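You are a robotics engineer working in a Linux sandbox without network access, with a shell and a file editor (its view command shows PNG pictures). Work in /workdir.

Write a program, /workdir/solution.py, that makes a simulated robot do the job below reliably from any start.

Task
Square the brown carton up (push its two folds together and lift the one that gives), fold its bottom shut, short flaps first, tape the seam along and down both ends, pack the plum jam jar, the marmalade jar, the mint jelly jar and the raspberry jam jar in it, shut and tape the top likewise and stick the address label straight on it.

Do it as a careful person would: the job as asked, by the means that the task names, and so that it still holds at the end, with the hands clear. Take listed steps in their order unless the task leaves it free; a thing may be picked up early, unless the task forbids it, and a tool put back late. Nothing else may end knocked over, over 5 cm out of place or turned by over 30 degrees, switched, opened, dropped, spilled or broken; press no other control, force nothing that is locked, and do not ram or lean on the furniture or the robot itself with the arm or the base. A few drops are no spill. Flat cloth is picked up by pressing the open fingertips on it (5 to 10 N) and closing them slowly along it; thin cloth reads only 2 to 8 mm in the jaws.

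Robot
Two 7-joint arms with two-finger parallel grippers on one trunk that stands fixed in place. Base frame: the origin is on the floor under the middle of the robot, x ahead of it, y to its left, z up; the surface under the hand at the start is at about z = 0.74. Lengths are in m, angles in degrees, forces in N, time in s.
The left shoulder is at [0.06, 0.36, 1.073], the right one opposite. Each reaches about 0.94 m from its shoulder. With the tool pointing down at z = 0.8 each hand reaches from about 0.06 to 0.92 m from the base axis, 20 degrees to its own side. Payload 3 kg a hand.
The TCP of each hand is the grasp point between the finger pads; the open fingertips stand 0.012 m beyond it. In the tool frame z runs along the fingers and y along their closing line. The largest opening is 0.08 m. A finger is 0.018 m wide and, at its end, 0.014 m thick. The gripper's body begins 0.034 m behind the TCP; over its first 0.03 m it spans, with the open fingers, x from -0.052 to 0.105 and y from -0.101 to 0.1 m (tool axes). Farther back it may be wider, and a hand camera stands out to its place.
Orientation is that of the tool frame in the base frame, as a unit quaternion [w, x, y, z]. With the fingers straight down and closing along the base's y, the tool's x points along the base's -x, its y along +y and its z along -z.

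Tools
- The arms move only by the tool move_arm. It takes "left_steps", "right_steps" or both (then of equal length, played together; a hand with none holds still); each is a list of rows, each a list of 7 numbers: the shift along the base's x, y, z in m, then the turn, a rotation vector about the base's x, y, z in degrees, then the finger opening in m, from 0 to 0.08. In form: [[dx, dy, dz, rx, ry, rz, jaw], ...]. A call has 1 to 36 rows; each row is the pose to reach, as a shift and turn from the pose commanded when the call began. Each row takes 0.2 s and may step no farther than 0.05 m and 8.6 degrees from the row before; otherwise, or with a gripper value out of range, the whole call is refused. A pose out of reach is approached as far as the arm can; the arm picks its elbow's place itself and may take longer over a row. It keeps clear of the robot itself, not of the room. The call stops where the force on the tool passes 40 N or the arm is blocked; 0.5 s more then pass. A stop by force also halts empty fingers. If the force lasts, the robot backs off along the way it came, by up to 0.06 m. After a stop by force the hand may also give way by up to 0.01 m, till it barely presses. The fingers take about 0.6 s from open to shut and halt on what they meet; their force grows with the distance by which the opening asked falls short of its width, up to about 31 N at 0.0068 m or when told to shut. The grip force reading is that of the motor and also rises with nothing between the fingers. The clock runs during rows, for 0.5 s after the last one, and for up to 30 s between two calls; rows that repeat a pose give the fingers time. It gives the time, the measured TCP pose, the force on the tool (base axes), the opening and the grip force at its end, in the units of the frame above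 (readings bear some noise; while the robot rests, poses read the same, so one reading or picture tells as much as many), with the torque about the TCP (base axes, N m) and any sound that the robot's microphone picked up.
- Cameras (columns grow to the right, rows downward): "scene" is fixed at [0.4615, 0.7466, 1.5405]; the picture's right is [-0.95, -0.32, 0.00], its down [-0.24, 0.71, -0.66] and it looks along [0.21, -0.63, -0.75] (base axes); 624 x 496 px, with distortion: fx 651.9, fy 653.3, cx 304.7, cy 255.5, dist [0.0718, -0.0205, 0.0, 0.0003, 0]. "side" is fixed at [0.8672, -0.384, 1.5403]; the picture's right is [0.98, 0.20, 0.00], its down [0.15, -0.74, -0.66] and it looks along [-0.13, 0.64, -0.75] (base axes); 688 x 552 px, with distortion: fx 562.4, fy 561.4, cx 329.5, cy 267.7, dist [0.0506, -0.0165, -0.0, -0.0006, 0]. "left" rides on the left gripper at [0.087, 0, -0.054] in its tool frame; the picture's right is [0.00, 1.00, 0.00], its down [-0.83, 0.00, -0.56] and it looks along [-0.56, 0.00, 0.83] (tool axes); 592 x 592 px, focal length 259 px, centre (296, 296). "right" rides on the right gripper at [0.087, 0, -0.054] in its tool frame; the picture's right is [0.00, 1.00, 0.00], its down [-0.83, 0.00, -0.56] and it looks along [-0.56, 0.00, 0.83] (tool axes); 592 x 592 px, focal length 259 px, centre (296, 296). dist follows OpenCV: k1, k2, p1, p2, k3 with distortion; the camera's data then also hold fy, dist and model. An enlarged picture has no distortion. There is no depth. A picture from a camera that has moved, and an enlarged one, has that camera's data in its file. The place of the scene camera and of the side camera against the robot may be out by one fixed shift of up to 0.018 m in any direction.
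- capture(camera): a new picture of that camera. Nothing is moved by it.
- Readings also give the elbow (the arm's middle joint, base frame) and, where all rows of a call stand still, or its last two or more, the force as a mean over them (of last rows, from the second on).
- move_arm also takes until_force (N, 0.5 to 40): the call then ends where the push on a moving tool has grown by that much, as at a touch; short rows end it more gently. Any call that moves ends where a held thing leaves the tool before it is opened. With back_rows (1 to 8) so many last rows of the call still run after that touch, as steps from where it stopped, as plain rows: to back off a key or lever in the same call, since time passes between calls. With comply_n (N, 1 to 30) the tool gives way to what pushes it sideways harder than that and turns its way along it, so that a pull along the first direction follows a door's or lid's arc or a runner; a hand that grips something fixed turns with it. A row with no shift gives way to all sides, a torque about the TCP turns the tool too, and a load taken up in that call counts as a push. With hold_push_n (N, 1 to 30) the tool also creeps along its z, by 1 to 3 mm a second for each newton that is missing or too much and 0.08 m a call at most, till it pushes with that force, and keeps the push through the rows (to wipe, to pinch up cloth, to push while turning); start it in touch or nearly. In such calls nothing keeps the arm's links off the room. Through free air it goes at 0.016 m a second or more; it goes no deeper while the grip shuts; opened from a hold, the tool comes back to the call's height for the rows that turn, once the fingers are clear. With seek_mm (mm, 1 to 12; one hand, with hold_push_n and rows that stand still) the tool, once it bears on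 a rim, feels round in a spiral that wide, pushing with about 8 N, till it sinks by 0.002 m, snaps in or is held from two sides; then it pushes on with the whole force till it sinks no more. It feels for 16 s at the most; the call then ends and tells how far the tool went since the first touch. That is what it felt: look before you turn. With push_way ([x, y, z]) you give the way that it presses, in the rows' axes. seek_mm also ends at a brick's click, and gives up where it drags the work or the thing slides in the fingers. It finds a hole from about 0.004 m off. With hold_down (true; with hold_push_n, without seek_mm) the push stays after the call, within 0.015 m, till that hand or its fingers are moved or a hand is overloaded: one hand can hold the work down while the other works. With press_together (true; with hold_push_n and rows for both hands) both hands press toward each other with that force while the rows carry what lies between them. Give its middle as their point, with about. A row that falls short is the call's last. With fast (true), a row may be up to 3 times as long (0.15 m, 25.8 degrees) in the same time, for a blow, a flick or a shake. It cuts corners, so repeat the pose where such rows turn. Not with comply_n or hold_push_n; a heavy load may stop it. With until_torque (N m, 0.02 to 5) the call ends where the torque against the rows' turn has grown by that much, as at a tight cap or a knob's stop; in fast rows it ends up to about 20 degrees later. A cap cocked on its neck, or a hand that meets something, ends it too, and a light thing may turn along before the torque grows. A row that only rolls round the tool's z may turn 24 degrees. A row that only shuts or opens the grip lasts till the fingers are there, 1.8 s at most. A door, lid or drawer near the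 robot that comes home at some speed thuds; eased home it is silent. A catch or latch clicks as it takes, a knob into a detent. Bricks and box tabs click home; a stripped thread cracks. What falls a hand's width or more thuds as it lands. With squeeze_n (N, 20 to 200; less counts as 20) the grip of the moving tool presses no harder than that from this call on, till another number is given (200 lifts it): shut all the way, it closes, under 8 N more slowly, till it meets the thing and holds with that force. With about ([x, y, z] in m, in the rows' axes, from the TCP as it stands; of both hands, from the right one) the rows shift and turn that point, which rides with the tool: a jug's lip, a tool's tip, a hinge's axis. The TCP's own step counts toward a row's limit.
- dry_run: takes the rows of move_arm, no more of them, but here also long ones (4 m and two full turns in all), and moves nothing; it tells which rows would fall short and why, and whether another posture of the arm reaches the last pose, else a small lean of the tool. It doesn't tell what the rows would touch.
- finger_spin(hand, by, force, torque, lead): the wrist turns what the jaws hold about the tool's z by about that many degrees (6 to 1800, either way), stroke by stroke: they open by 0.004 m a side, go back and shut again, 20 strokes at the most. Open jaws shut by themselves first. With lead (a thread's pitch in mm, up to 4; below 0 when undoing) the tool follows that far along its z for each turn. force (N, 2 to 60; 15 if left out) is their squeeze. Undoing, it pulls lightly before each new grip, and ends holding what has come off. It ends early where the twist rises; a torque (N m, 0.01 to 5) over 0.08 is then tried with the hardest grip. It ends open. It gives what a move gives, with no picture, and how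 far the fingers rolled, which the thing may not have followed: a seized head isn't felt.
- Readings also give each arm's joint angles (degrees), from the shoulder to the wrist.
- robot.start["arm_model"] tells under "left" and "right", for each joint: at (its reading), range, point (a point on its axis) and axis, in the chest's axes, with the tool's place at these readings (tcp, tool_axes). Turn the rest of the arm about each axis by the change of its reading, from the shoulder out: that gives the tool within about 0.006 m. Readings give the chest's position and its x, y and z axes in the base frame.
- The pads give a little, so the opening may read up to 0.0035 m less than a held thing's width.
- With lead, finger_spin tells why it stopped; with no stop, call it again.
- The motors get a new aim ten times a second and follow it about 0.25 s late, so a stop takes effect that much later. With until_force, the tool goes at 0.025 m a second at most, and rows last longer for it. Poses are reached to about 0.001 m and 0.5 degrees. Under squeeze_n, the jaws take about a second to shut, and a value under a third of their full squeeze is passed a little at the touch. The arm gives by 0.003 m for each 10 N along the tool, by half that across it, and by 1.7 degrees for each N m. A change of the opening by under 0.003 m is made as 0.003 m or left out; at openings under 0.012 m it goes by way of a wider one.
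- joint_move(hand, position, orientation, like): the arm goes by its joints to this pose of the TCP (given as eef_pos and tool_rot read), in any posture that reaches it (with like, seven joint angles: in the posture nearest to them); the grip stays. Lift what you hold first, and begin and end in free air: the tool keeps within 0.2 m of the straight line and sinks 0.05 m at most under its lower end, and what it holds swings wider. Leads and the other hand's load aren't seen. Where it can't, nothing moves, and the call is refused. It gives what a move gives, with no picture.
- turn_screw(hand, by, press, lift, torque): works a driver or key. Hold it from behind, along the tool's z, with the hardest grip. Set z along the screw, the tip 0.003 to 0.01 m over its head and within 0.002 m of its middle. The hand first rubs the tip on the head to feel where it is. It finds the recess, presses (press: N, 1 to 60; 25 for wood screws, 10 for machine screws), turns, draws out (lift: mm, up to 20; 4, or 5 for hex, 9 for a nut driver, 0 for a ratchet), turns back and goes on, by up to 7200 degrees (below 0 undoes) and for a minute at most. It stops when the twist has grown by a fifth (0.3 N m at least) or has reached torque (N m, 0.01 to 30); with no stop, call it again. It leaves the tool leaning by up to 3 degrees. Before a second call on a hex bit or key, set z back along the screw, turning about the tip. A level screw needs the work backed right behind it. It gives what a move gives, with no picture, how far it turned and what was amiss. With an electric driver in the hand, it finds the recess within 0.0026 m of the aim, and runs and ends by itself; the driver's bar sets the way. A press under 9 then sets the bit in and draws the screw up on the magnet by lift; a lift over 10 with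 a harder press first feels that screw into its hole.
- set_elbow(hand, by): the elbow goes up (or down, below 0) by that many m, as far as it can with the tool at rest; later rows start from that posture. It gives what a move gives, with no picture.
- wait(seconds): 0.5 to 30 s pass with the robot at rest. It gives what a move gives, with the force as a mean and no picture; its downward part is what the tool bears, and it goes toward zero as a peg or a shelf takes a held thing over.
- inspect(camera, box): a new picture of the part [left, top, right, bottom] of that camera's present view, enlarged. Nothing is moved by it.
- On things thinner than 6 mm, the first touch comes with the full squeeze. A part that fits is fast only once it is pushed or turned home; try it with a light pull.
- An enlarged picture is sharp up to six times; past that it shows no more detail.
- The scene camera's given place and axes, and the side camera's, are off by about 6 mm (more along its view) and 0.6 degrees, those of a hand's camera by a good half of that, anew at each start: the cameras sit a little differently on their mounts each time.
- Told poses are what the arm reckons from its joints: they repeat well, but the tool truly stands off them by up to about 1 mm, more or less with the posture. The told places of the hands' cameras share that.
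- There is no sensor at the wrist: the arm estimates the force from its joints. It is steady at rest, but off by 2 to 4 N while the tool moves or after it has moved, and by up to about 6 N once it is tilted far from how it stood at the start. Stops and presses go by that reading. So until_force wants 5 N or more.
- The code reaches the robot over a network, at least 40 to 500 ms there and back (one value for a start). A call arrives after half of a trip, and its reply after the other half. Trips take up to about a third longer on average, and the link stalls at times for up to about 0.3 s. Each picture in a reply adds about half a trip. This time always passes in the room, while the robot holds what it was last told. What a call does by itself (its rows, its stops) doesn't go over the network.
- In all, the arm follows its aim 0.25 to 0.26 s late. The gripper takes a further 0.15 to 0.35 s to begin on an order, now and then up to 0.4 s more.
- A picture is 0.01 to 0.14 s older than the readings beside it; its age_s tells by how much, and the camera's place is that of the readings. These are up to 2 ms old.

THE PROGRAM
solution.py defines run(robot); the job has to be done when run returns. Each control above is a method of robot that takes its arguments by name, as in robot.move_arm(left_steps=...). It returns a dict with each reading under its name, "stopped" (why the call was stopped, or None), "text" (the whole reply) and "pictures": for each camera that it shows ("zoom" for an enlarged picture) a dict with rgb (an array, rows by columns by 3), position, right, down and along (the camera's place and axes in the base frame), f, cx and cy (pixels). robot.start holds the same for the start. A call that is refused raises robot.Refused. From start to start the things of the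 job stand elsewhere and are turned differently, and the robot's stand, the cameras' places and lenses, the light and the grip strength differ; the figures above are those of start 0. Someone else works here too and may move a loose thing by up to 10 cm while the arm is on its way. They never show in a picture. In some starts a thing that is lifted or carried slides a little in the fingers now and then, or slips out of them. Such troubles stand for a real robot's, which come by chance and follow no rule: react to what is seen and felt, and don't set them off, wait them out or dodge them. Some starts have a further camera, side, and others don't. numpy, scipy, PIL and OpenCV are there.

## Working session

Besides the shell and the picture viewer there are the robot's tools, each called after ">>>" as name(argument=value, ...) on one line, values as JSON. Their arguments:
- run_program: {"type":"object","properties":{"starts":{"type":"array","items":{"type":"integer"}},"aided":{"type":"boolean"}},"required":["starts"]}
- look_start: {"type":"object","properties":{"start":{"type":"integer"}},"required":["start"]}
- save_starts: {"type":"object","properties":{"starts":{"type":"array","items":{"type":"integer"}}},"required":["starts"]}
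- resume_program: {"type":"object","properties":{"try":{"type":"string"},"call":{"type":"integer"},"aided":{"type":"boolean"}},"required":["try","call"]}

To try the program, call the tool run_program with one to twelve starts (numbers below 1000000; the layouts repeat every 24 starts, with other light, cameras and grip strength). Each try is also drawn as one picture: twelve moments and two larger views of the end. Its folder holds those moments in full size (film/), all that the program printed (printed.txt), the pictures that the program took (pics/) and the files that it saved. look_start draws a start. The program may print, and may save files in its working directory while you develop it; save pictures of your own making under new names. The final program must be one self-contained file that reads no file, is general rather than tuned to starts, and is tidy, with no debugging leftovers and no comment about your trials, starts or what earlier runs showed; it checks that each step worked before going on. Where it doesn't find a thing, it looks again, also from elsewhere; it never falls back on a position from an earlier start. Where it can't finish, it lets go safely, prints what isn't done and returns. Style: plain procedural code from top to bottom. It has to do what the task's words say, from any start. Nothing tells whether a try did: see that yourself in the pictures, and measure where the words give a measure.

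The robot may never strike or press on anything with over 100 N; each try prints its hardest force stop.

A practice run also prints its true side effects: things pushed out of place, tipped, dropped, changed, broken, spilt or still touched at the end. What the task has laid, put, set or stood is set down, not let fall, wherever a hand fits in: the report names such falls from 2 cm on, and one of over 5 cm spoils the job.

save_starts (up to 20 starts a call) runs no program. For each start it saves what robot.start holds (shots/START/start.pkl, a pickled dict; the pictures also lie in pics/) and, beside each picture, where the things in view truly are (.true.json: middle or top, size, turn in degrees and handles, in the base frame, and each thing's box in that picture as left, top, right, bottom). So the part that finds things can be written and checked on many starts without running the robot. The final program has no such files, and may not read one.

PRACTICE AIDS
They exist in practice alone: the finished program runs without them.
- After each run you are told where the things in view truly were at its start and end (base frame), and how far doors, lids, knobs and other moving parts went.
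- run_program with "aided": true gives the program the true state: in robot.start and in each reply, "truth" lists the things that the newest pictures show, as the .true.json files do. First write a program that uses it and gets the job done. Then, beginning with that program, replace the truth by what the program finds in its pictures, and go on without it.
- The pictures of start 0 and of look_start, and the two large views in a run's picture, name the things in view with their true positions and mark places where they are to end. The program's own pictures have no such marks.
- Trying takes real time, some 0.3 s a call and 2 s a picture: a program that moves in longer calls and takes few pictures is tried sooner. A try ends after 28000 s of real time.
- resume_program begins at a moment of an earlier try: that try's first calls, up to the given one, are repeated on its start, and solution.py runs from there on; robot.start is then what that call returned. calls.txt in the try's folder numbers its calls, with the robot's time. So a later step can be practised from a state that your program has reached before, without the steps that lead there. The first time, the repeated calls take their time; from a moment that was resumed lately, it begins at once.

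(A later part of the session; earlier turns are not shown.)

```bash
cd /workdir; sed -n 1,470p fin/e_steps.py
```

```text
# ---------------------------------------------------------------- squaring the carton up

def obstacles():
    """The loose things round the carton, as discs: x, y, radius."""
    discs = [(*S.places[name], JAR_RADIUS) for name in JARS if name in S.places]
    x, y, turn = S.places["label"]
    discs.append((x + 0.03 * cos(turn), y + 0.03 * sin(turn), 0.085))
    x, y, turn = S.places["tape gun"]
    discs.append((x, y, ROLL_RADIUS))
    for along in np.linspace(*HANDLE_ENDS, 5):
        discs.append((*(vec(x, y, 0) + rot_z(turn) @ vec(along, GUN_GRIP[1], 0))[:2], 0.02))
    return np.array(discs)


def free_band():
    """From where to where, right to left, the front of the table is free."""
    x, y, radius = obstacles().T
    half = np.sqrt(np.maximum(radius ** 2 - np.maximum(x - S.edge - 0.2, 0) ** 2, 0))
    left = y > 0.05
    return (np.max((y + half)[~left & (half > 0)], initial=-0.4), np.min((y - half)[left & (half > 0)], initial=0.4))


def slide_path(start, goal):
    """The way for the flat carton that keeps it farthest from the other things."""
    discs = obstacles()

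    def clearance(place):
        local = (discs[:, :2] - place[:2]) @ rot_z(place[2])[:2, :2] + (0, SHORT / 2)
        outside = np.maximum(np.abs(local) - (WALL / 2 + FLAP, (LONG + SHORT) / 2), 0)
        return np.min(np.linalg.norm(outside, axis=1) - discs[:, 2])

    shares = [vec(x, y, turn) for x in (0.5, 0) for y in (0.5, 1, 0) for turn in (0.5, 1, 0)]
    paths = [np.vstack([np.linspace(start, via, 7)[1:], np.linspace(via, goal, 7)[1:]])
             for via in (start + share * (goal - start) for share in shares)]
    return max(paths, key=lambda path: min(0.02, *map(clearance, path[1:])))


def slide_carton():
    """Drag the lying carton square to the table's edge, with its bottom flaps sticking out over it."""
    def on_carton(place, height):
        frame = rot_z(place[2])
        return by_tip(vec(*place[:2], S.table + height) + frame @ vec(-0.01, -0.06, 0), frame @ endways(-1, 12), 0.08, 1)

    right, left = free_band()
    goal = vec(S.edge + 0.068, min(max(left - 0.24, right + 0.275), left - 0.17, 0.07), 0)
    for _ in range(6):
        find_carton()
        start = S.carton[:3]
        if np.all(np.abs(start - goal) < (0.009, 0.01, 4)):
            return
        top = 0.012 + SHORT * sin(S.carton[3])
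        move(on_carton(start, top + 0.12), (vec(S.edge, -0.33, S.table + 0.36),), exact=False)
        move(on_carton(start, top + 0.01))
        move(on_carton(start, -0.005), step=0.01, until_force=14)
        height = position("left")[2] - on_carton(start, 0)[0][2] - 0.004
        path = slide_path(start, goal + np.clip(goal - start, -0.005, 0.005) * (1, 1, 0))
        move([on_carton(place, height) for place in (start, *path)], step=0.012, turn=4, hold=1)
        S.carton[:4] = (*goal, FLAT_ANGLE)
    raise Failed("the carton cannot be slid to the table's edge")


def feel_table():
    """Find the table's height by touching it beside the carton."""
    x, y = S.carton[:2]
    spot = vec(x - 0.02, y - LONG / 2 - SHORT - 0.02, S.table)
    move(right=[by_tip(spot + height * Z, sideways(-1, 0), 0.04) for height in (0.15, 0.02)])
    move(right=by_tip(spot - 0.02 * Z, sideways(-1, 0), 0.04), step=0.004, until_force=6)
    if not S.reading["stopped"]:
        raise Failed("the table was not felt")
    S.table = position("right")[2] - 0.012


def open_folds():
    """Push the two folds together, lift the right one along its arc and hold it till the creases have given."""
    x, y, turn, start = S.carton[:4]
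    frame = rot_z(turn)

    def at_fold(side, angle, push, shift=0.0):
        origin = vec(x, y + shift, S.table)
        if side > 0:
            lean = np.interp(angle, (40, 55, 75), (-6, 10, 27))
            tip = vec(0, LONG / 2 - push, 0.001 + 0.018 * max(sin(lean), 0))
            return by_tip(origin + frame @ tip, frame @ sideways(1, lean), 0.04, -1)
        tip = vec(0, -LONG / 2 - SHORT * cos(angle) + push, SHORT * sin(angle) + 0.004)
        return by_tip(origin + frame @ tip, frame @ sideways(-1, 0), 0.04, -1)

    def arc(angles, shift=0.0):
        pushes = np.interp(angles, (6, 12, 20, 30, 60, 75), (0.015, 0.010, 0.005, 0.003, 0.002, 0.0005))
        return lambda side: [at_fold(side, angle, push, shift) for angle, push in zip(angles, pushes)]

    start = start if start > 8 else 2
    shift = min(0, free_band()[1] - 0.168 - (y + LONG / 2))
    move_both(lambda side: [above(at_fold(side, start, -0.011), height) for height in (0.15, 0.02)])
    move_both(lambda side: at_fold(side, start, -0.011), step=0.007)
    move_both(arc([start]), step=0.003, hold=3)
    move_both(arc(np.linspace(start, 32, 18)[1:]), step=0.004, hold=2)
    if abs(S.reading["left_force"][1]) > 13:    # still stiff: the flat carton has tipped up as a whole
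        move_both(arc(np.linspace(32, start, 10)), step=0.008)
        move_both(lambda side: at_fold(side, start, -0.011), step=0.007)
        raise Failed("the folds did not give")
    move_both(arc([32], shift), step=0.012)
    move_both(arc(np.arange(34, 77, 2), shift), step=0.005, turn=3)
    wait(8)
    move_both(arc(np.arange(74, 37, -4), shift), step=0.01, turn=4)
    move_both(arc([38]), step=0.012)
    move_both(lambda side: [at_fold(side, 32, -0.004), at_fold(side, 25, -0.015)], step=0.008)
    S.carton[3] = 30


def stand_bottom_up():
    """Pinch the right bottom flap, bend the walls past square till they keep it, and stand the carton on its top flaps."""
    x, y, turn, start = S.carton[:4]
    origin, frame = vec(x, y, S.table), rot_z(turn)

    def pinch(angle, back=0.0, jaws=0.0):
        along, normal = vec(0, -cos(angle), sin(angle)), vec(0, sin(angle), cos(angle))
        point = vec(-0.094 - back, -LONG / 2, CARD) + 0.065 * along - CARD / 2 * normal
        return origin + frame @ point, frame @ tool_axes(X, along), jaws

    park("left")
    ready = pinch(start, 0.07, 0.022)
    move(right=(vec(S.edge - 0.06, y - 0.25, S.table + 0.26),))
    swing("right", above(ready, 0.17), (72, 48, -25, 138, -127, 77, 79))
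    move(right=ready)
    move(right=pinch(start, 0, 0.022), step=0.02)
    set_jaws("right", 0)
    if opening("right") < 0.001:
        move(right=[pinch(start, 0, 0.022), ready, above(ready, 0.17)])
        raise Failed("the bottom flap was missed")
    move(right=[pinch(angle) for angle in np.linspace(start, 134, 22)[1:]])
    wait(16)
    move(right=[pinch(angle) for angle in np.linspace(134, 90, 10)[1:]], hold=1)

    held, axes, _ = pinch(90)
    pivot = origin + frame @ vec(WALL / 2 + FLAP, 0, 0)
    goal = S.work_spot - (0.004, 0, 5)
    pivot_goal = vec(*goal[:2], S.table) + rot_z(goal[2]) @ vec(0, (SHORT + CARD) / 2, 0)

    def tipped(angle, overshoot):
        share = np.clip((angle - 10) / 70, 0, 1)
        motion = rot_z(turn + share * (goal[2] - 90 - overshoot - turn)) @ rot_y(angle) @ frame.T
        return pivot + share * (pivot_goal - pivot) + motion @ (held - pivot) + 0.001 * Z, motion @ axes

    move(right=[tipped(angle, 12) for angle in range(3, 91, 3)], hold=1)
    move(right=tipped(90, 0), step=0.01, turn=3)
    set_jaws("right", 0.03)
    S.attitude, S.carton = "standing", vec(*goal, 88, 0, 0, 0, 0)
    find_carton()


def square_up():
    S.work_spot = vec(S.edge + 0.11, min(0.04, free_band()[1] - 0.225), -7)     # where both hands reach the carton best
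    slide_carton()
    if S.carton[3] < 18:
        open_folds()
        find_carton()
        if S.carton[3] < 18:
            raise Failed("the carton did not open")
    stand_bottom_up()


# ---------------------------------------------------------------- folding the flaps
# The standing carton's flaps are far (1) and near (-1), the short ones, and left (1) and right (-1), the long ones.

def top_frame():
    """The middle of the plane of the upper long flaps' creases, and the carton's axes: x runs along the seam."""
    foot = FLAP if S.other_end == 0 else CARD / 2 + 0.0005
    return vec(*S.carton[:2], S.table + foot + WALL), rot_z(S.carton[2])


def in_carton(point, axes, jaws, edge):
    """by_tip for a point and an orientation that are given in the carton's top frame."""
    origin, frame = top_frame()
    return by_tip(origin + frame @ point, frame @ axes, jaws, edge)


def splay_long():
    """Bend both long flaps outward till they stay out of the way."""
    def inside(side, angle):
        return in_carton(vec(0, side * (0.0685 + 0.055 * sin(angle)), 0.055 * cos(angle)), sideways(side, 20), 0.06, 1)

    start = min(-17, -S.carton[6:8].max() - 12)
    move_both(lambda side: [above(inside(side, start), 0.08), inside(side, start)])
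    move_both(lambda side: [inside(side, angle) for angle in np.linspace(start, 90, 17)[1:]])
    wait(6)
    move_both(lambda side: [inside(side, angle) for angle in np.linspace(90, 30, 8)[1:]])
    S.carton[6:8] = -48
    find_carton()
    if S.carton[6:8].max() > -30:
        raise Failed("the long flaps do not stay open")


def splay_short():
    """Bend both short flaps outward, so that the hand fits in with a jar."""
    def inside(end, angle):
        lean, radius = (35, 0.045) if end < 0 else (np.clip(angle, 0, 60) / 3, 0.056)
        axes, along = endways(end, -end * lean), vec(end * sin(angle), 0, cos(angle))
        riding = end < 0 and angle < lean     # the flap's edge, not its face, meets the leaning finger
        tip = 0.072 * along + (0.072 - radius) * axes[:, 2] if riding else radius * along
        return in_carton(vec(end * 0.0985, 0, -0.004) + tip, axes, 0.05, 1)

    def both(angles):
        move([inside(-1, angle) for angle in angles], [inside(1, angle) for angle in angles])

    ready = above(inside(-1, -9), 0.1)
    move(left=(ready[0] + vec(-0.05, 0.2, 0.06), ready[1]))
    swing("right", above(inside(1, -9), 0.12), CAMERA_FAR)
    move(left=[(ready[0] + vec(-0.05, 0.1, 0),), ready])
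    both([-9])
    both(np.linspace(-9, 93, 27)[1:])
    wait(6)
    both(np.linspace(93, 35, 8)[1:])
    move([shifted("left", 0, 0, 0.08), shifted("left", -0.04, 0.12, 0.1)], shifted("right", 0, 0, 0.1), exact=False)
    withdraw("left")
    S.carton[4:6] = -50
    find_carton()
    if S.carton[4:6].max() > -30:
        raise Failed("the short flaps do not stay open")


def drag_short(end):
    """Fold an upright short flap by pressing on its edge and leading that inward; this does not tip the empty carton."""
    def on_edge(angle):
        if angle <= 90:
            inward, up = 0.072 * sin(angle) - 0.0015 * cos(angle), 0.072 * cos(angle) + CARD * sin(angle)
        else:
            inward, up = 0.058 * sin(angle) + 0.014, 0.058 * cos(angle) + CARD
        return in_carton(vec(end * (LONG / 2 - inward), -0.015, up - 0.0065), sideways(1, 0), 0.0, 0)

    start = S.carton[4 if end > 0 else 5]
    move(above(on_edge(start), 0.09), (vec(S.edge, -0.3, S.table + 0.36),))
    move(above(on_edge(start), 0.02))
    move(on_edge(start), step=0.01, hold=1)
    move([on_edge(angle) for angle in np.linspace(start, 112, 23)[1:]], hold=1)
    wait(6)
    move([on_edge(angle) for angle in np.linspace(112, 60, 8)[1:]])


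def push_short(end):
    """Fold a splayed short flap of the packed carton by pushing it from outside."""
    hand = "right" if end > 0 else "left"

    def outside(angle, gap=0.0):
        lean = np.interp(angle, (-70, -30, 60, 102), (18, 12, 12, 14) if end > 0 else (0, 0, 12, 14))
        axes = endways(end, -lean)
        along, normal = vec(-end * sin(angle), 0, cos(angle)), vec(end * cos(angle), 0, sin(angle))
        crease = vec(end * (LONG / 2 + gap), 0, -0.004) + CARD * normal
        tip = crease + 0.057 * along if angle > lean else crease + 0.072 * along + 0.015 * axes[:, 2]
        return in_carton(tip, axes, 0.04, -1)

    start = min(S.carton[4 if end > 0 else 5] - 8, 40)
    park(*(other for other in HANDS if other != hand))
    travel({hand: above(outside(start, 0.012), 0.09)}, CAMERA_FAR if end > 0 else (-15, 0, 0, 130, 0, 55, -15))
    move_hand(hand, outside(start, 0.012))
    move_hand(hand, [outside(angle) for angle in np.linspace(start, 102, 32)])
    wait(8)
    move_hand(hand, [outside(angle) for angle in np.linspace(102, 50, 8)[1:]])


def fold_short():
    """Fold both short flaps so far in that the long ones close over them."""
    for end, index in ((1, 4), (-1, 5)):
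        if S.carton[index] < 35:
            (drag_short if S.other_end == 0 else push_short)(end)
            S.carton[index] = 62
            find_carton()
            if S.carton[index] < 35:
                raise Failed("a short flap does not stay in")


def on_long(side, angle, radius=0.05, gap=0.0):
    """The fingertips on the outside of a long flap that is folded in by an angle."""
    axes = sideways(side, 38)
    along, normal = vec(0, -side * sin(angle), cos(angle)), vec(0, side * cos(angle), sin(angle))
    crease = vec(0, side * SHORT / 2, 0) + (CARD + gap) * normal
    tip = crease + radius * along if angle > -38 else crease + 0.072 * along + (0.072 - radius) * axes[:, 2]
    return in_carton(tip + 0.018 * max(0, -axes[:, 0] @ normal) * normal, axes, 0.06, -1)


def fold_long():
    """Hold the short flaps down, fold the long flaps over them and press them till they stay well in."""
    def approach(side):
        start = min(S.carton[6 if side > 0 else 7] - 7, 45)
        ready = on_long(side, start, gap=0.012)
        return start, [(ready[0] + vec(0, side * 0.03, 0.1), *ready[1:]), ready]

    holding = in_carton(vec(0, 0.028, -0.005), sideways(1, 10), 0.08, 0)
    start, way_in = approach(-1)
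    move([above(holding, 0.12), above(holding, 0.06)], way_in[0])
    move(holding, step=0.015, hold=2)
    move(right=way_in[1])
    move(right=[on_long(-1, angle) for angle in np.arange(start + 5, 61, 5)], hold=1)
    move(shifted("left", 0, 0.03, 0.11))
    move(right=[on_long(-1, angle) for angle in range(65, 91, 5)] + [on_long(-1, 90, gap=-0.006)], hold=1)
    start, way_in = approach(1)
    move(way_in)
    move([on_long(1, angle) for angle in np.arange(start + 5, 91, 5)] + [on_long(1, 90, gap=-0.004)], hold=1)
    wait(8)
    move_both(lambda side: [on_long(side, angle) for angle in range(85, 39, -5)])
    S.carton[4:8] = 75, 75, 52, 52
    find_carton()
    if S.carton[6:8].min() < 35:
        raise Failed("the long flaps do not stay in")


def shut_flaps():
    if S.carton[4:6].min() < 35 and S.carton[6:8].max() > -30:
        splay_long()
    fold_short()
    fold_long()


# ---------------------------------------------------------------- taping

def gun_grip(place, height=0.0, jaws=0.0):
    x, y, turn = place
    return vec(x, y, S.table + height) + rot_z(turn) @ vec(*GUN_GRIP), rot_z(turn) @ rot_y(GUN_TILT) @ DOWN, jaws


def look_at_gun():
    """Look at the tape gun from close above; one that is not about where it was left counts as gone astray."""
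    for _ in range(3):
        before = S.places["tape gun"]
        travel({"right": (gun_grip(before, 0.14)[0], rot_z(before[2]) @ endways(-1, 10), 0.05)}, CAMERA_NEAR)
        place = see_gun([look("right")])
        if place is None or not within_grasp(place):
            break
        S.places["tape gun"] = place
        if np.linalg.norm(place[:2] - before[:2]) < 0.02:
            return place
    S.gun_astray = True
    raise Failed("the tape gun is not where it was")


def grip_gun():
    place = look_at_gun()
    move(right=[gun_grip(place, 0.06, 0.05), slowly(gun_grip(place, 0, 0.05), 0.015)])
    set_jaws("right", 0)
    if not 0.018 < opening("right") < 0.026:
        raise Failed("the tape gun's handle was missed")
    S.holding, S.gun_astray = "tape gun", True
    if S.gun_home is None:
        S.gun_home = place


def check_gun():
    """The handle has to fill the middle of the hand camera's picture."""
    if np.median(look("right").colours[40:120, 280:312, 0]) < 0.6:
        raise Failed("the tape gun has slid in the fingers")


def gun_low(start, end):
    """The way from one pose to another that keeps the gun's lowest point just above the table."""
    spin = turn_between(start[1], end[1])
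    way = []
    for share in np.linspace(0, 1, 2 + int(np.linalg.norm(spin) / 7.8)):
        point = start[0] + share * (end[0] - start[0])
        axes = Rotation.from_rotvec(share * spin, degrees=True).as_matrix() @ start[1]
        way.append((vec(*point[:2], S.table + 0.025 + np.abs(axes @ rot_y(-GUN_TILT))[2] @ (0.195, 0.05, 0.029)), axes))
    return way


def release_gun():
    set_jaws("right", 0.05)
    S.holding, S.places["tape gun"], S.gun_astray = None, S.gun_home, False


def put_gun_back(way):
    """Go on from a way to where the gun was found, and lay it down."""
    home = gun_grip(S.gun_home)
    move(right=[*way, *gun_low(way[-1], home), slowly(home)], hold=1)
    release_gun()


def lay_gun_aside():
    """Lay down a gun that may hang askew in the fingers: lower it till it touches, then draw its handle back and down."""
    move(right=(position("right") + 0.025 * unit(position("right") - top_frame()[0]),), step=0.02, exact=False)
    x, y, z = position("right")
    move(right=[(vec(x, min(y, S.carton[1] - 0.2), z),), gun_grip(S.gun_home, max(z - S.table, 0.06))], step=0.02)
    move(right=gun_grip(S.gun_home), until_force=7)
    point, back = position("right"), rot_z(S.gun_home[2]) @ -X
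    rest = point[2] - gun_grip(S.gun_home)[0][2]
    move(right=[(point + rest * (away * back - down * Z),) for away, down in ((0.4, 0.17), (0.6, 0.45), (0.6, 1))], step=0.012)
    release_gun()


def roller_at(x, z, pitch=0, yaw=0, y=0.0):
    """The gun on its side, its roller at a place over the seam."""
    origin, frame = top_frame()
    axes = frame @ rot_z(yaw) @ rot_y(pitch) @ tool_axes(Y, Z)
    lever = DOWN @ (vec(*ROLLER) - GUN_GRIP + S.gun_slide * X)
    return origin + frame @ vec(x, y, z) - axes @ lever, axes @ rot_y(GUN_TILT), 0.0


def rolling(step, *path):
    return [slowly(roller_at(*point), step) for point in path]


def tape_far_end():
    """Bring the gun behind the carton, roll it up the far end and set it on the top.

    The handle twists in the fingers, so the hand has to keep moving inward for the roller to keep its pressure.
    """
    low = -0.055 if S.other_end == 0 else -0.042
    S.gun_slide = 0.0
    way = gun_low(S.aim["right"], roller_at(0.03, 0, y=-0.27))
    way += [(vec(*point[:2], way[-1][0][2]), axes) for point, axes, _ in (roller_at(0.135, 0, -10, y=y) for y in (-0.13, 0))]
    move(right=way)
    check_gun()
    S.strips += 1
    heard = move(right=[roller_at(0.135, low, -10),
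                        *rolling(0.008, (0.106, low, -10), (0.088, -0.012, -10), (0.107, 0.026))])["text"]
    check_gun()
    if "rip" not in heard:
        raise Failed("the tape did not take on the far end")
    move(right=rolling(0.007, (0.096, 0.026), (0.096, 0.012)), hold=1)
    S.gun_slide = np.clip(position("right")[2] - roller_at(0.096, 0.0165)[0][2], -0.003, 0.015)


def hold_left_flap():
    return slowly(on_long(1, 90, 0.03, -0.006), 0.006)


def tape_near_end():
    """Roll the gun on and round the corner, push it down the near end along its handle, and rock its blade onto the tape."""
    free = max(-S.carton[2], 0)     # the wrist only gets round the corner with the gun turned square to the robot
    skew = np.clip(free - 7, 0, 6)
    move(right=rolling(0.011, (-0.098, 0.0075)) + rolling(0.022, (-0.108, 0.009, -15), (-0.119, 0.011, -55, 0.8 * free),
                                                          (-0.124, 0.006, -75, free), (-0.128, -0.004, -100, skew)), hold=1)
    if not move(right=roller_at(-0.1, -0.004, -100, skew), step=0.004, until_force=5)["stopped"]:
        raise Failed("the near end was not felt")
    wall = (position("right") - roller_at(0, -0.004, -100, skew)[0]) @ top_frame()[1][:, 0]
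    move(hold_left_flap())
    move(right=rolling(0.008, (wall + 0.005, -0.004, -100, skew), (wall + 0.005, -0.049, -100, skew))
         + rolling(0.02, (wall, -0.05, -75, free), (wall + 0.006, -0.052, -55, 0.8 * free)))
    for depth, yaw in ((0.014, 4), (0.02, 4), (0.02, 8)):
        if "snap" in move(right=rolling(0.01, *((wall + depth, -0.052, pitch, yaw) for pitch in (-47, -43, -41, -41))))["text"]:
            break


def lay_tape():
    """Tape the seam from the far end to the near one, while the left hand holds the flaps."""
    def straddle(height, jaws):
        return in_carton(vec(-0.055, 0, height), endways(-1, 35), jaws, 1)

    ready = straddle(0.13, 0.05)
    park("right")
    swing("left", (ready[0] + 0.03 * Y, ready[1]), (20, 10, -40, 130, 60, 30, -80))
    move(straddle(0.09, 0.05))
    move([straddle(0.045, 0.05), straddle(0.02, 0.035), straddle(-0.005, 0.03)], step=0.012, hold=2)
    grip_gun()
    tape_far_end()
    move(right=rolling(0.01, (0.088, 0.0075), (0.0, 0.0075)))
    move([shifted("left", -0.01, 0, 0.06), shifted("left", -0.01, 0.12, 0.06), on_long(1, 90, 0.03, 0.03), hold_left_flap()])
    tape_near_end()
    put_gun_back(rolling(0.015, (-0.135, -0.054, -41)) + [roller_at(-0.135, -0.04, -41, y=-0.16)])


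def tape_shows(view, spots):
    """Whether tape covers all these spots of the seam, given as (x, z), going by its colour against the card beside it."""
    origin, frame = top_frame()
    points = np.array([[(x, y, z) for y in np.linspace(-0.06, 0.06, 21)] for x, z in spots])
    colours = sample(view.colours, project(view, origin + points @ frame.T))
    orange = colours[..., 0] - colours[..., 1]
    card = np.minimum(orange[:, :3].mean(axis=1), orange[:, -3:].mean(axis=1))
    return np.all(np.median(orange[:, 8:13], axis=1) - card > 0.1)


def seam_taped(depth):
    """Look from above and from both ends whether tape runs along the seam and that far down the ends."""
```

```bash
cd /workdir; sed -n 471,930p fin/e_steps.py
```

```text
    if not tape_shows(find_carton()[0], [(x, CARD) for x in np.linspace(-0.09, 0.09, 10)]):
        return False
    origin, frame = top_frame()
    park("left")
    for end, place, lean, posture in ((-1, vec(-0.13, 0, 0.08), 20, CAMERA_NEAR), (1, vec(0.14, -0.03, 0.08), -18, CAMERA_FAR)):
        travel({"right": by_tip(origin + frame @ place, frame @ endways(end, lean), 0.08)}, posture)
        if not tape_shows(look("right"), [(end * (LONG / 2 + CARD), z) for z in np.arange(-0.01, -depth, -0.02)]):
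            return False
    return True


def tidy_gun():
    """See to it that the gun lies where it was found."""
    for _ in range(3):
        off = look_at_gun() - S.gun_home
        if np.linalg.norm(off[:2]) < 0.02 and abs(off[2]) < 12:
            return
        grip_gun()
        put_gun_back([gun_grip(S.places["tape gun"], 0.025)])
    raise Failed("the tape gun does not lie in its place")


def tape_seam():
    """Lay strips till one is whole; only the first has to reach all the way down the ends."""
    if S.gun_astray:
        recover_gun()
    if np.any(np.abs(S.carton[:3] - S.work_spot + (0.005, 0, 3)) > (0.02, 0.035, 10)):
        shift_carton(S.work_spot)
    while S.strips == 0 or not seam_taped(0.06 if S.strips == 1 else 0.04):
        if S.strips == 4:
            raise Failed("the tape does not take")
        lay_tape()
        S.carton[4:8] = 90
    tidy_gun()
    S.strips, S.gun_home = 0, None


# ---------------------------------------------------------------- getting a fallen tape gun back

def find_fallen_gun():
    for rise in (0, 0.06):
        views = side_views(S.edge + 0.21, 0.02, rise) + side_views(S.edge + 0.11, -0.27, rise)
        found = see_fallen_gun(views)
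        if found:
            return found
    raise Failed("the tape gun is nowhere to be seen")


def reaching(hand, *places):
    """The bearing of the farthest of some places from a shoulder, and the lean with which a downward hand gets there."""
    x, y = max((place[:2] - (SHOULDER[0], SIDE[hand] * SHOULDER[1]) for place in places), key=np.linalg.norm)
    bearing = np.degrees(np.arctan2(y, x))
    return bearing, rot_z(bearing) @ rot_y(-np.interp(np.hypot(x, y), (0.785, 0.895), (0, 32))) @ rot_z(-bearing)


def hover(hand, pose, turn):
    """Take one hand, turned by that much against its arm, high over a pose, and the other hand out of its way."""
    park(*(other for other in HANDS if other != hand))
    point = vec(*pose[0][:2], S.table + 0.3)
    travel({hand: (point, *pose[1:])}, CAMERA_NEAR[:6] + (SIDE[hand] * turn,))


def press_gun_along(hand, lie, place, way, spin=0.0):
    """Press the fingertips on a gun that lies on a side, draw it along a way and spin it at the end."""
    bearing, lean = reaching(hand, place, *way)
    turns = [wrapped(place[2] + across - bearing) for across in (90, -90)] if spin else [0]
    turn = min(turns, key=lambda turn: abs(turn + spin / 2))
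    offset = gun_axes(lie, place[2]) @ vec(-0.005, -0.012, 0)

    def on_gun(point, height, spun=0.0):
        return by_tip(vec(*point[:2], S.table + ROLL_TOP + height) + rot_z(spun) @ offset,
                      lean @ rot_z(bearing + turn + spun) @ DOWN, 0.05 if spin else 0.0)

    hover(hand, on_gun(place, 0), turn)
    move_hand(hand, [on_gun(place, 0.08), slowly(on_gun(place, 0.025), 0.015)])
    move_hand(hand, on_gun(place, -0.015), until_force=10)
    height = position(hand)[2] - on_gun(place, 0)[0][2] - 0.004
    move_hand(hand, [on_gun(point, height) for point in (place, *way)]
              + [on_gun(way[-1], height, spun) for spun in np.linspace(0, spin, 4)], step=0.012, turn=5, hold=1, exact=False)


def tow_by_roll(hand, lie, place, way):
    """Grip a gun that stands on an edge by its roll and draw it along a way; gives the hand's heading."""
    bearing, lean = reaching(hand, place, *way)
    reverse = abs(wrapped(place[2] - bearing)) > 145     # then the camera goes over the roller and has to be raised
    turn = wrapped(place[2] + 180 * reverse - bearing)
    axes = lean @ rot_z(bearing + turn) @ rot_y(15 * reverse) @ DOWN
    top = gun_pieces(lie, place)[0, :, 2].max()

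    def on_roll(point, depth, jaws):
        return vec(*point[:2], top - depth) - 0.005 * gun_axes(lie, place[2])[:, 2], axes, jaws

    hover(hand, on_roll(place, 0, 0.08), turn)
    move_hand(hand, [on_roll(place, -0.06, 0.08), slowly(on_roll(place, 0.012, 0.08))])
    set_jaws(hand, 0)
    if opening(hand) < 0.04:
        raise Failed("the tape gun's roll was missed")
    move_hand(hand, [on_roll(point, 0.011, 0) for point in way], step=0.012, hold=1, exact=False)
    return bearing + turn


def topple_gun(lie, place, goal):
    """Turn a gun that stands on an edge square to the robot, and roll it over toward its side plate."""
    heading = tow_by_roll("right", lie, place, [goal])
    point, axes, _ = S.aim["right"]
    side = np.sign(-gun_axes(lie, place[2] - heading)[1, 2])
    pivot = vec(point[0], point[1] + side * 0.02, S.table)
    turned = [(point, rot_z(-share * heading) @ axes) for share in (0.33, 0.67, 1)]
    rolled = [(pivot + rot_x(-side * angle) @ (point - pivot), rot_x(-side * angle) @ turned[-1][1]) for angle in range(10, 51, 10)]
    move(right=turned + rolled, step=0.012, turn=6, hold=1)
    set_jaws("right", 0.08)
    move(right=shifted("right", 0, side * 0.05, 0.02), step=0.008)


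def somersault_gun(place):
    """Hang a gun that lies upside down by its tail, swing it past the vertical and lay it down the other way."""
    frame = rot_z(place[2])
    tail = vec(*place[:2], S.table) + gun_axes("upside down", place[2]) @ vec(-0.165, GUN_GRIP[1], -GUN_GRIP[2])

    def holding(along, height, lean, jaws=0.0):
        return tail + frame @ vec(along, 0, height), frame @ rot_y(lean) @ rot_z(180) @ DOWN, jaws

    hover("right", holding(0, 0, -20, 0.05), wrapped(place[2] + 180))
    move(right=[holding(0, 0.06, -20, 0.05), slowly(holding(0, 0, -20, 0.05), 0.015)])
    set_jaws("right", 0)
    if not 0.018 < opening("right") < 0.026:
        raise Failed("the tape gun's tail was missed")
    up = [holding(0.28 * (1 - cos(angle)), 0.28 * sin(angle), -20) for angle in range(10, 61, 10)]
    down = [holding(0.08 + 0.28 * cos(angle), 0.28 * sin(angle), angle / 2) for angle in range(70, -1, -10)]
    move(right=[*up, holding(0.15, 0.3, -20), holding(0.15, 0.3, 40), *map(slowly, down)], step=0.02, hold=1)
    set_jaws("right", 0.05)


def within_grasp(place):
    """Whether a gun that lies flat can be taken by its handle as usual."""
    x, y, _ = gun_grip(place)[0]
    return abs(place[2]) < 50 and S.edge < x < S.edge + 0.31 and -0.5 < y < S.carton[1] - 0.2


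def recover_gun():
    """Bring the gun from wherever it fell to the free part of the table, till it lies there flat and ready to be gripped."""
    lane, free = S.edge + 0.295, vec(S.edge + 0.21, -0.3)
    for _ in range(10):
        lie, place = find_fallen_gun()
        place[2] = wrapped(place[2])
        on_edge, behind = GUN_LIES[lie][1] > 0, place[0] > S.carton[0] + 0.1 and place[1] > S.carton[1] - 0.17
        if lie == "flat" and within_grasp(place):
            S.places["tape gun"], S.gun_astray = place, False
            return
        if behind and S.carton[0] > S.edge + 0.075:
            shift_carton(vec(S.edge + 0.055, *S.carton[1:3]))
        elif np.linalg.norm(place[:2] - free) > 0.13:
            hand, way = ("left", [vec(lane, -0.015)]) if place[1] > 0.02 else ("right", [vec(lane, -0.14), free] if behind else [free])
            (tow_by_roll if on_edge else press_gun_along)(hand, lie, place, way)
            set_jaws(hand, 0.08 * on_edge)
        elif on_edge:
            topple_gun(lie, place, free)
        elif lie == "flat" or abs(place[2] + 90) > 20:
            press_gun_along("right", lie, place, [free], np.clip(wrapped((0 if lie == "flat" else -90) - place[2]), -120, 120))
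        else:
            somersault_gun(place)
    raise Failed("the tape gun cannot be got back")


# ---------------------------------------------------------------- moving the carton and turning it over

def beside(side, point, frame, gap):
    """The fingertips on a long wall, abreast of a point in the carton's middle plane."""
    return by_tip(point + frame @ vec(0, side * (SHORT / 2 + CARD + gap), 0),
                  frame @ rot_x(-side * 78) @ rot_z(side * 90) @ DOWN, 0.04, 1)


def swing_beside(pose_of):
    for hand, posture in zip(HANDS, ((5, 30, 0, 112, 90, 80, 0), (10, 30, 5, 120, 115, 65, -5))):
        swing(hand, pose_of(SIDE[hand]), posture)


def shift_carton(goal):
    """Take the standing carton between both hands and slide it to a place."""
    def holding(side, place, gap, height=0.0):
        frame = rot_z(place[2])
        return beside(side, vec(*place[:2], top_frame()[0][2] - 0.012 + height) - 0.02 * frame[:, 0], frame, gap)

    start = S.carton[:3]
    swing_beside(lambda side: holding(side, start, 0.04, 0.16))
    move_both(lambda side: [holding(side, start, 0.025, 0.02), slowly(holding(side, start, 0.015)),
                            slowly(holding(side, start, -0.006), 0.007)], hold=1)
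    move_both(lambda side: [holding(side, place, -0.006) for place in np.linspace(start, goal, 5)[1:]], step=0.008, turn=3, hold=1)
    move_both(lambda side: [holding(side, goal, 0.02), holding(side, goal, 0.04, 0.16)])
    S.carton[:3] = goal
    find_carton()
    if np.linalg.norm(S.carton[:2] - goal[:2]) > 0.02:
        raise Failed("the carton did not follow the hands")


def tip_on_end():
    """Take the carton between both hands and tip it away from the robot, onto its far end."""
    middle, frame = top_frame()
    middle, goal = middle - WALL / 2 * Z, S.work_spot

    def holding(side, centre, tip, gap):
        return beside(side, centre + frame @ rot_y(tip) @ vec(-0.035, 0, 0.016), frame @ rot_y(tip - 45), gap)

    def centre_at(tip):
        x, y = middle[:2] + (goal[:2] - middle[:2]) * tip / 90
        return vec(x, y, S.table + (LONG / 2 + CARD) * sin(tip) + (WALL / 2 + FLAP) * cos(tip) + 0.004)

    swing_beside(lambda side: holding(side, middle + 0.13 * Z, 30, 0.05))
    move_both(lambda side: holding(side, middle, 0, 0.02))
    move_both(lambda side: holding(side, middle, 0, -0.005), step=0.01, hold=2)
    move_both(lambda side: [holding(side, centre_at(tip), tip, -0.005) for tip in range(0, 91, 5)]
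              + [holding(side, centre_at(90) - 0.005 * Z, 90, -0.005)], hold=1)
    move_both(lambda side: [holding(side, centre_at(90), 90, 0.02),
                            holding(side, centre_at(90) + vec(-0.03, 0, 0.15), 40, 0.04)])
    S.attitude, S.other_end, S.carton = "on end", 90, vec(*goal[:2], S.carton[2], 90, 0, 0, 0, 0)
    find_carton()


def stand_upright():
    """Pinch the right top flap and tip the carton on, onto its taped bottom."""
    middle, frame, goal = vec(*S.carton[:2], S.table + LONG / 2 + CARD), rot_z(S.carton[2]), S.work_spot - (0.01, 0, 0)

    def pinch(tip, back=0.0, jaws=0.0):
        tipped = rot_z(S.carton[2] + (goal[2] - S.carton[2]) * tip / 90) @ rot_y(tip)
        x, y = middle[:2] + (goal[:2] - middle[:2]) * tip / 90
        centre = vec(x, y, S.table + (LONG / 2 + CARD) * cos(tip) + (WALL + CARD) / 2 * sin(tip))
        fold = S.carton[7]
        point = vec(-WALL / 2 - 0.059 * cos(fold) - back, -(SHORT + CARD) / 2 + 0.059 * sin(fold), 0)
        return centre + tipped @ point, tipped @ tool_axes(X, Z), jaws

    park("left")
    swing("right", above(pinch(0, 0.07), 0.2), (68, 36, -11, 131, -112, 79, -10))
    move(right=[above(pinch(0, 0.07, 0.03), 0.03), pinch(0, 0.04, 0.03), pinch(0, 0, 0.03)])
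    set_jaws("right", 0)
    if opening("right") < 0.001:
        move(right=[pinch(0, 0, 0.03), pinch(0, 0.07, 0.03)])
        raise Failed("the top flap was missed")
    move(right=[pinch(tip) for tip in range(0, 91, 5)], hold=1)
    set_jaws("right", 0.03)
    S.attitude, S.carton[:3] = "standing", goal
    find_carton()


def turn_over():
    if S.other_end == 0:
        tip_on_end()
    if S.attitude == "on end":
        stand_upright()


# ---------------------------------------------------------------- packing

def open_top():
    if S.carton[6:8].max() > -30:
        splay_long()
    if S.carton[4:6].max() > -30:
        splay_short()


def from_carton(points):
    """Places on the table in the carton's own axes."""
    return (points - S.carton[:2]) @ rot_z(S.carton[2])[:2, :2]


def inside_carton(place):
    return np.all(np.abs(from_carton(place)) < (LONG / 2, SHORT / 2))


def gap_to_jars(points, jars):
    return min([np.linalg.norm(point - jar) - JAR_RADIUS for point in points for jar in jars], default=1)


def grip_turn(name, wanted):
    """The hand's turn, near the wanted one, at which it keeps clear of the other jars and of the carton's open flaps."""
    others = [S.places[other] for other in JARS if other != name and other in S.places]
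    body = np.vstack([rectangle(-0.03, 0.03, -0.1, 0.1), rectangle(-0.11, 0.052, -0.025, 0.025)])

    def merit(turn):
        frame = rot_z(turn)[:2, :2]
        fingers = gap_to_jars([S.places[name] + frame @ (0, y) for y in (0.042, -0.042)], others)
        corners = np.abs(from_carton(S.places[name] + body @ frame.T))
        flaps = min(np.max(corners - reach, axis=1).min() for reach in ((0.16, 0.07), (0.1, 0.13)))
        return 3 * min(fingers, 0.014) + min(fingers, 0.029) / 3 + min(flaps, 0.015) - 1e-5 * abs(turn - wanted)

    return max(range(-100, 61, 10), key=merit)


def look_at_jar(name, wanted_turn):
    """Find a jar, ending with a look from close above it, the hand turned to take it."""
    for _ in range(5):
        before = S.places[name]
        travel({"left": (vec(*before, S.table + JAR_HEIGHT + 0.17), rot_z(grip_turn(name, wanted_turn)) @ DOWN, 0.07)}, CAMERA_NEAR)
        if not inside_carton(before):
            move((vec(*before, S.table + JAR_HEIGHT + 0.06),), hold=1)
        place = see_jar([look("left")], name)
        S.places[name] = find(name, lambda views: see_jar(views, name), ["left"]) if place is None else place
        if place is not None and np.linalg.norm(place - before) < 0.015:
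            return place
    raise Failed(f"the {name} cannot be made out")


def lid_point(place, height=0.0):
    return vec(*place, S.table + JAR_HEIGHT - 0.002 + height)


def put_jar_back():
    place = S.places[S.holding]
    height = max(position("left")[2] - lid_point(place)[2], 0.17)
    move([(lid_point(position("left")[:2], height),), (lid_point(place, height), rot_z(grip_turn(S.holding, 0)) @ DOWN),
          (lid_point(place, 0.04),)], step=0.03)
    move((lid_point(place),), until_force=8)
    set_jaws("left", 0.07)
    S.holding = None


def free_spot():
    """Where the next jar goes, in the carton's axes: the middle of a quarter, or as near to it as jar and fingers fit."""
    def merit(choice):
        spot, shift = choice
        jar = gap_to_jars([spot], S.packed) - JAR_RADIUS - 0.004
        fingers = gap_to_jars([spot + (0.042, 0), spot - (0.042, 0)], S.packed) - 0.01
        return 5 * min(jar, fingers, 0) - shift

    quarters = [vec(end, side) for side in (-1, 1) for end in (1, -1)]
    return max(((quarter * (0.046 + x, 0.031 + y), np.hypot(x, y)) for quarter in quarters
                for x in np.arange(-6, 2) * 0.005 for y in np.arange(-3, 3) * 0.005), key=merit)[0]


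def lift_jar(name):
    lid = lid_point(S.places[name])
    move([(lid + 0.03 * Z,), slowly((lid,), 0.015)], step=0.03)
    set_jaws("left", 0)
    if abs(opening("left") - 2 * JAR_RADIUS) > 0.006:
        raise Failed(f"the {name} was missed")
    S.holding = name
    move([slowly((lid + 0.02 * Z,)), (lid + 0.165 * Z,)])


def lower_jar_in(name, spot):
    """Set the held jar into the carton, leaning toward the middle to clear the short flap."""
    values, found = fit_carton([look("right")], S.carton)
    if found < 0.6:
        raise Failed("the carton does not look as it should")
    S.carton[:3] = values[:3]
    end, side = np.sign(spot)
    frame, lean = rot_z(S.carton[2]), rot_y(-end * 12)
    foot = vec(*S.carton[:2], S.table + CARTON_FLOOR) + frame @ vec(spot[0] - end * JAR_RADIUS, spot[1], 0)
    down = foot + frame @ lean @ vec(end * JAR_RADIUS, 0, JAR_HEIGHT - 0.002)
    turned = rot_z(side * 90) @ DOWN
    move([(down + 0.155 * Z, frame @ turned), (down + 0.105 * Z, frame @ lean @ turned), slowly((down + 0.08 * Z,), 0.015)])
    move((down,), step=0.01, hold=1, until_force=12)
    if position("left")[2] > down[2] + 0.012:
        raise Failed(f"the {name} does not go in")
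    move((S.aim["left"][0] + frame @ vec(end * 0.005, 0, 0), None, 0.07), hold=2)
    S.holding, S.places[name] = None, down[:2]
    move((down + 0.19 * Z,))


def pack_jar(name):
    spot = free_spot()
    move(right=(vec(S.carton[0], S.carton[1] - 0.27, S.table + 0.36), sideways(-1, 18)))
    if not inside_carton(look_at_jar(name, S.carton[2] + np.sign(spot[1]) * 90)):
        lift_jar(name)
        lower_jar_in(name, spot)
    place = see_jar(find_carton(), name, CARTON_FLOOR, S.carton[:2])
    if place is None or not inside_carton(place):
        raise Failed(f"the {name} does not stand in the carton")
    S.packed.append(from_carton(place))
    del S.places[name]


def pack():
    open_top()
    for name in JARS:
        if name in S.places:
            pack_jar(name)


# ---------------------------------------------------------------- labelling

def at_label(origin, frame, x, z, jaws=None):
    """The left fingertips in a label's plane of symmetry, pointing forward and down, one finger under the other."""
    return by_tip(origin + frame @ vec(x, 0, z), frame @ rot_y(50) @ tool_axes(X, Y), jaws)


def pick_label():
    """Pinch the label's free end and peel it off the feeder, after a look from close above."""
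    for _ in range(4):
        x, y, turn = before = S.places["label"]
        origin = vec(x, y, S.table + FEEDER_HEIGHT)
        travel({"left": (origin + vec(-0.04, 0, 0.13), endways(-1, 10), 0.04)}, CAMERA_NEAR)
        place = see_label([look("left")])
        S.places["label"] = find("label", see_label, ["left"]) if place is None else place
        if place is None or np.linalg.norm(place[:2] - before[:2]) > 0.03:
            continue
        origin, frame = vec(*place[:2], origin[2]), rot_z(place[2])
        swing("left", at_label(origin, frame, -0.08, 0.13), (0, 35, 0, 110, 0, -10, -90))
        move([at_label(origin, frame, -0.06, 0.03, 0.04), at_label(origin, frame, -0.035, 0.001)], step=0.02, hold=1)
        move(at_label(origin, frame, -0.035, 0.001, 0.03), hold=1)
        move(at_label(origin, frame, -0.030, 0.013, 0.018), step=0.005, hold=1)
        move(at_label(origin, frame, -0.029, 0.015, 0.0), hold=3)
        move([at_label(origin, frame, -0.04, 0.04), at_label(origin, frame, -0.08, 0.17)], step=0.015)
        S.holding = "label"
        return
    raise Failed("the label cannot be gripped")


def label_frame():
    """Where the label goes: on the left flap, along the seam."""
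    origin, frame = top_frame()
    return origin + frame @ vec(0, 0.034, 0.001), frame


def lay_label():
    """Lay the label down from its far end on and draw the fingers off it, while the right hand holds the carton."""
    origin, frame = label_frame()

    def laying(angle):
        hinge = 2 * LABEL_LENGTH / 3
        return at_label(origin, frame, LABEL_LENGTH / 2 - hinge * cos(angle) - 0.018 * cos(50),
                        hinge * sin(angle) + 0.018 * sin(50))

    holding = on_long(-1, 90, 0.012, -0.005)
    travel({"right": above(holding, 0.12)}, CAMERA_OUT)
    move(right=above(holding, 0.02))
    move(right=holding, step=0.008, hold=1)
    pick_label()
    move(above(laying(58), 0.06))
    move(laying(58), step=0.01, hold=1)
    move([laying(angle) for angle in range(54, -3, -4)], hold=1)
    S.holding = None
    del S.places["label"]
    set_jaws("left", 0.02)
    move([at_label(origin, frame, -0.05, 0.018), at_label(origin, frame, -0.09, 0.03)], step=0.005)
    move(at_label(origin, frame, -0.13, 0.12))


def find_stuck_label():
    views = find_carton()
    origin, _ = label_frame()
    place = fit_label(views, (*origin[:2], S.carton[2]), origin[2] + 0.002)
    if place is None:
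        raise Failed("the label is not on the carton")
    return place


def stick_label():
    if "label" in S.places:
        lay_label()
    x, y, turn = find_stuck_label()
    origin, frame = vec(x, y, label_frame()[0][2]), rot_z(turn)
    park("right")
    for along in (0.033, 0.0, -0.025, -0.04):
        spot = by_tip(origin + frame @ vec(along, 0, 0), frame @ DOWN, 0.0)
        travel({"left": above(spot, 0.035)}, CAMERA_NEAR)
        move([above(spot, 0.008), *[slowly(above(spot, -0.003), 0.003)] * 3, above(spot, 0.035)], step=0.014)
    if abs(find_stuck_label()[2] - S.carton[2]) > 8:
        raise Failed("the label does not lie straight")
```

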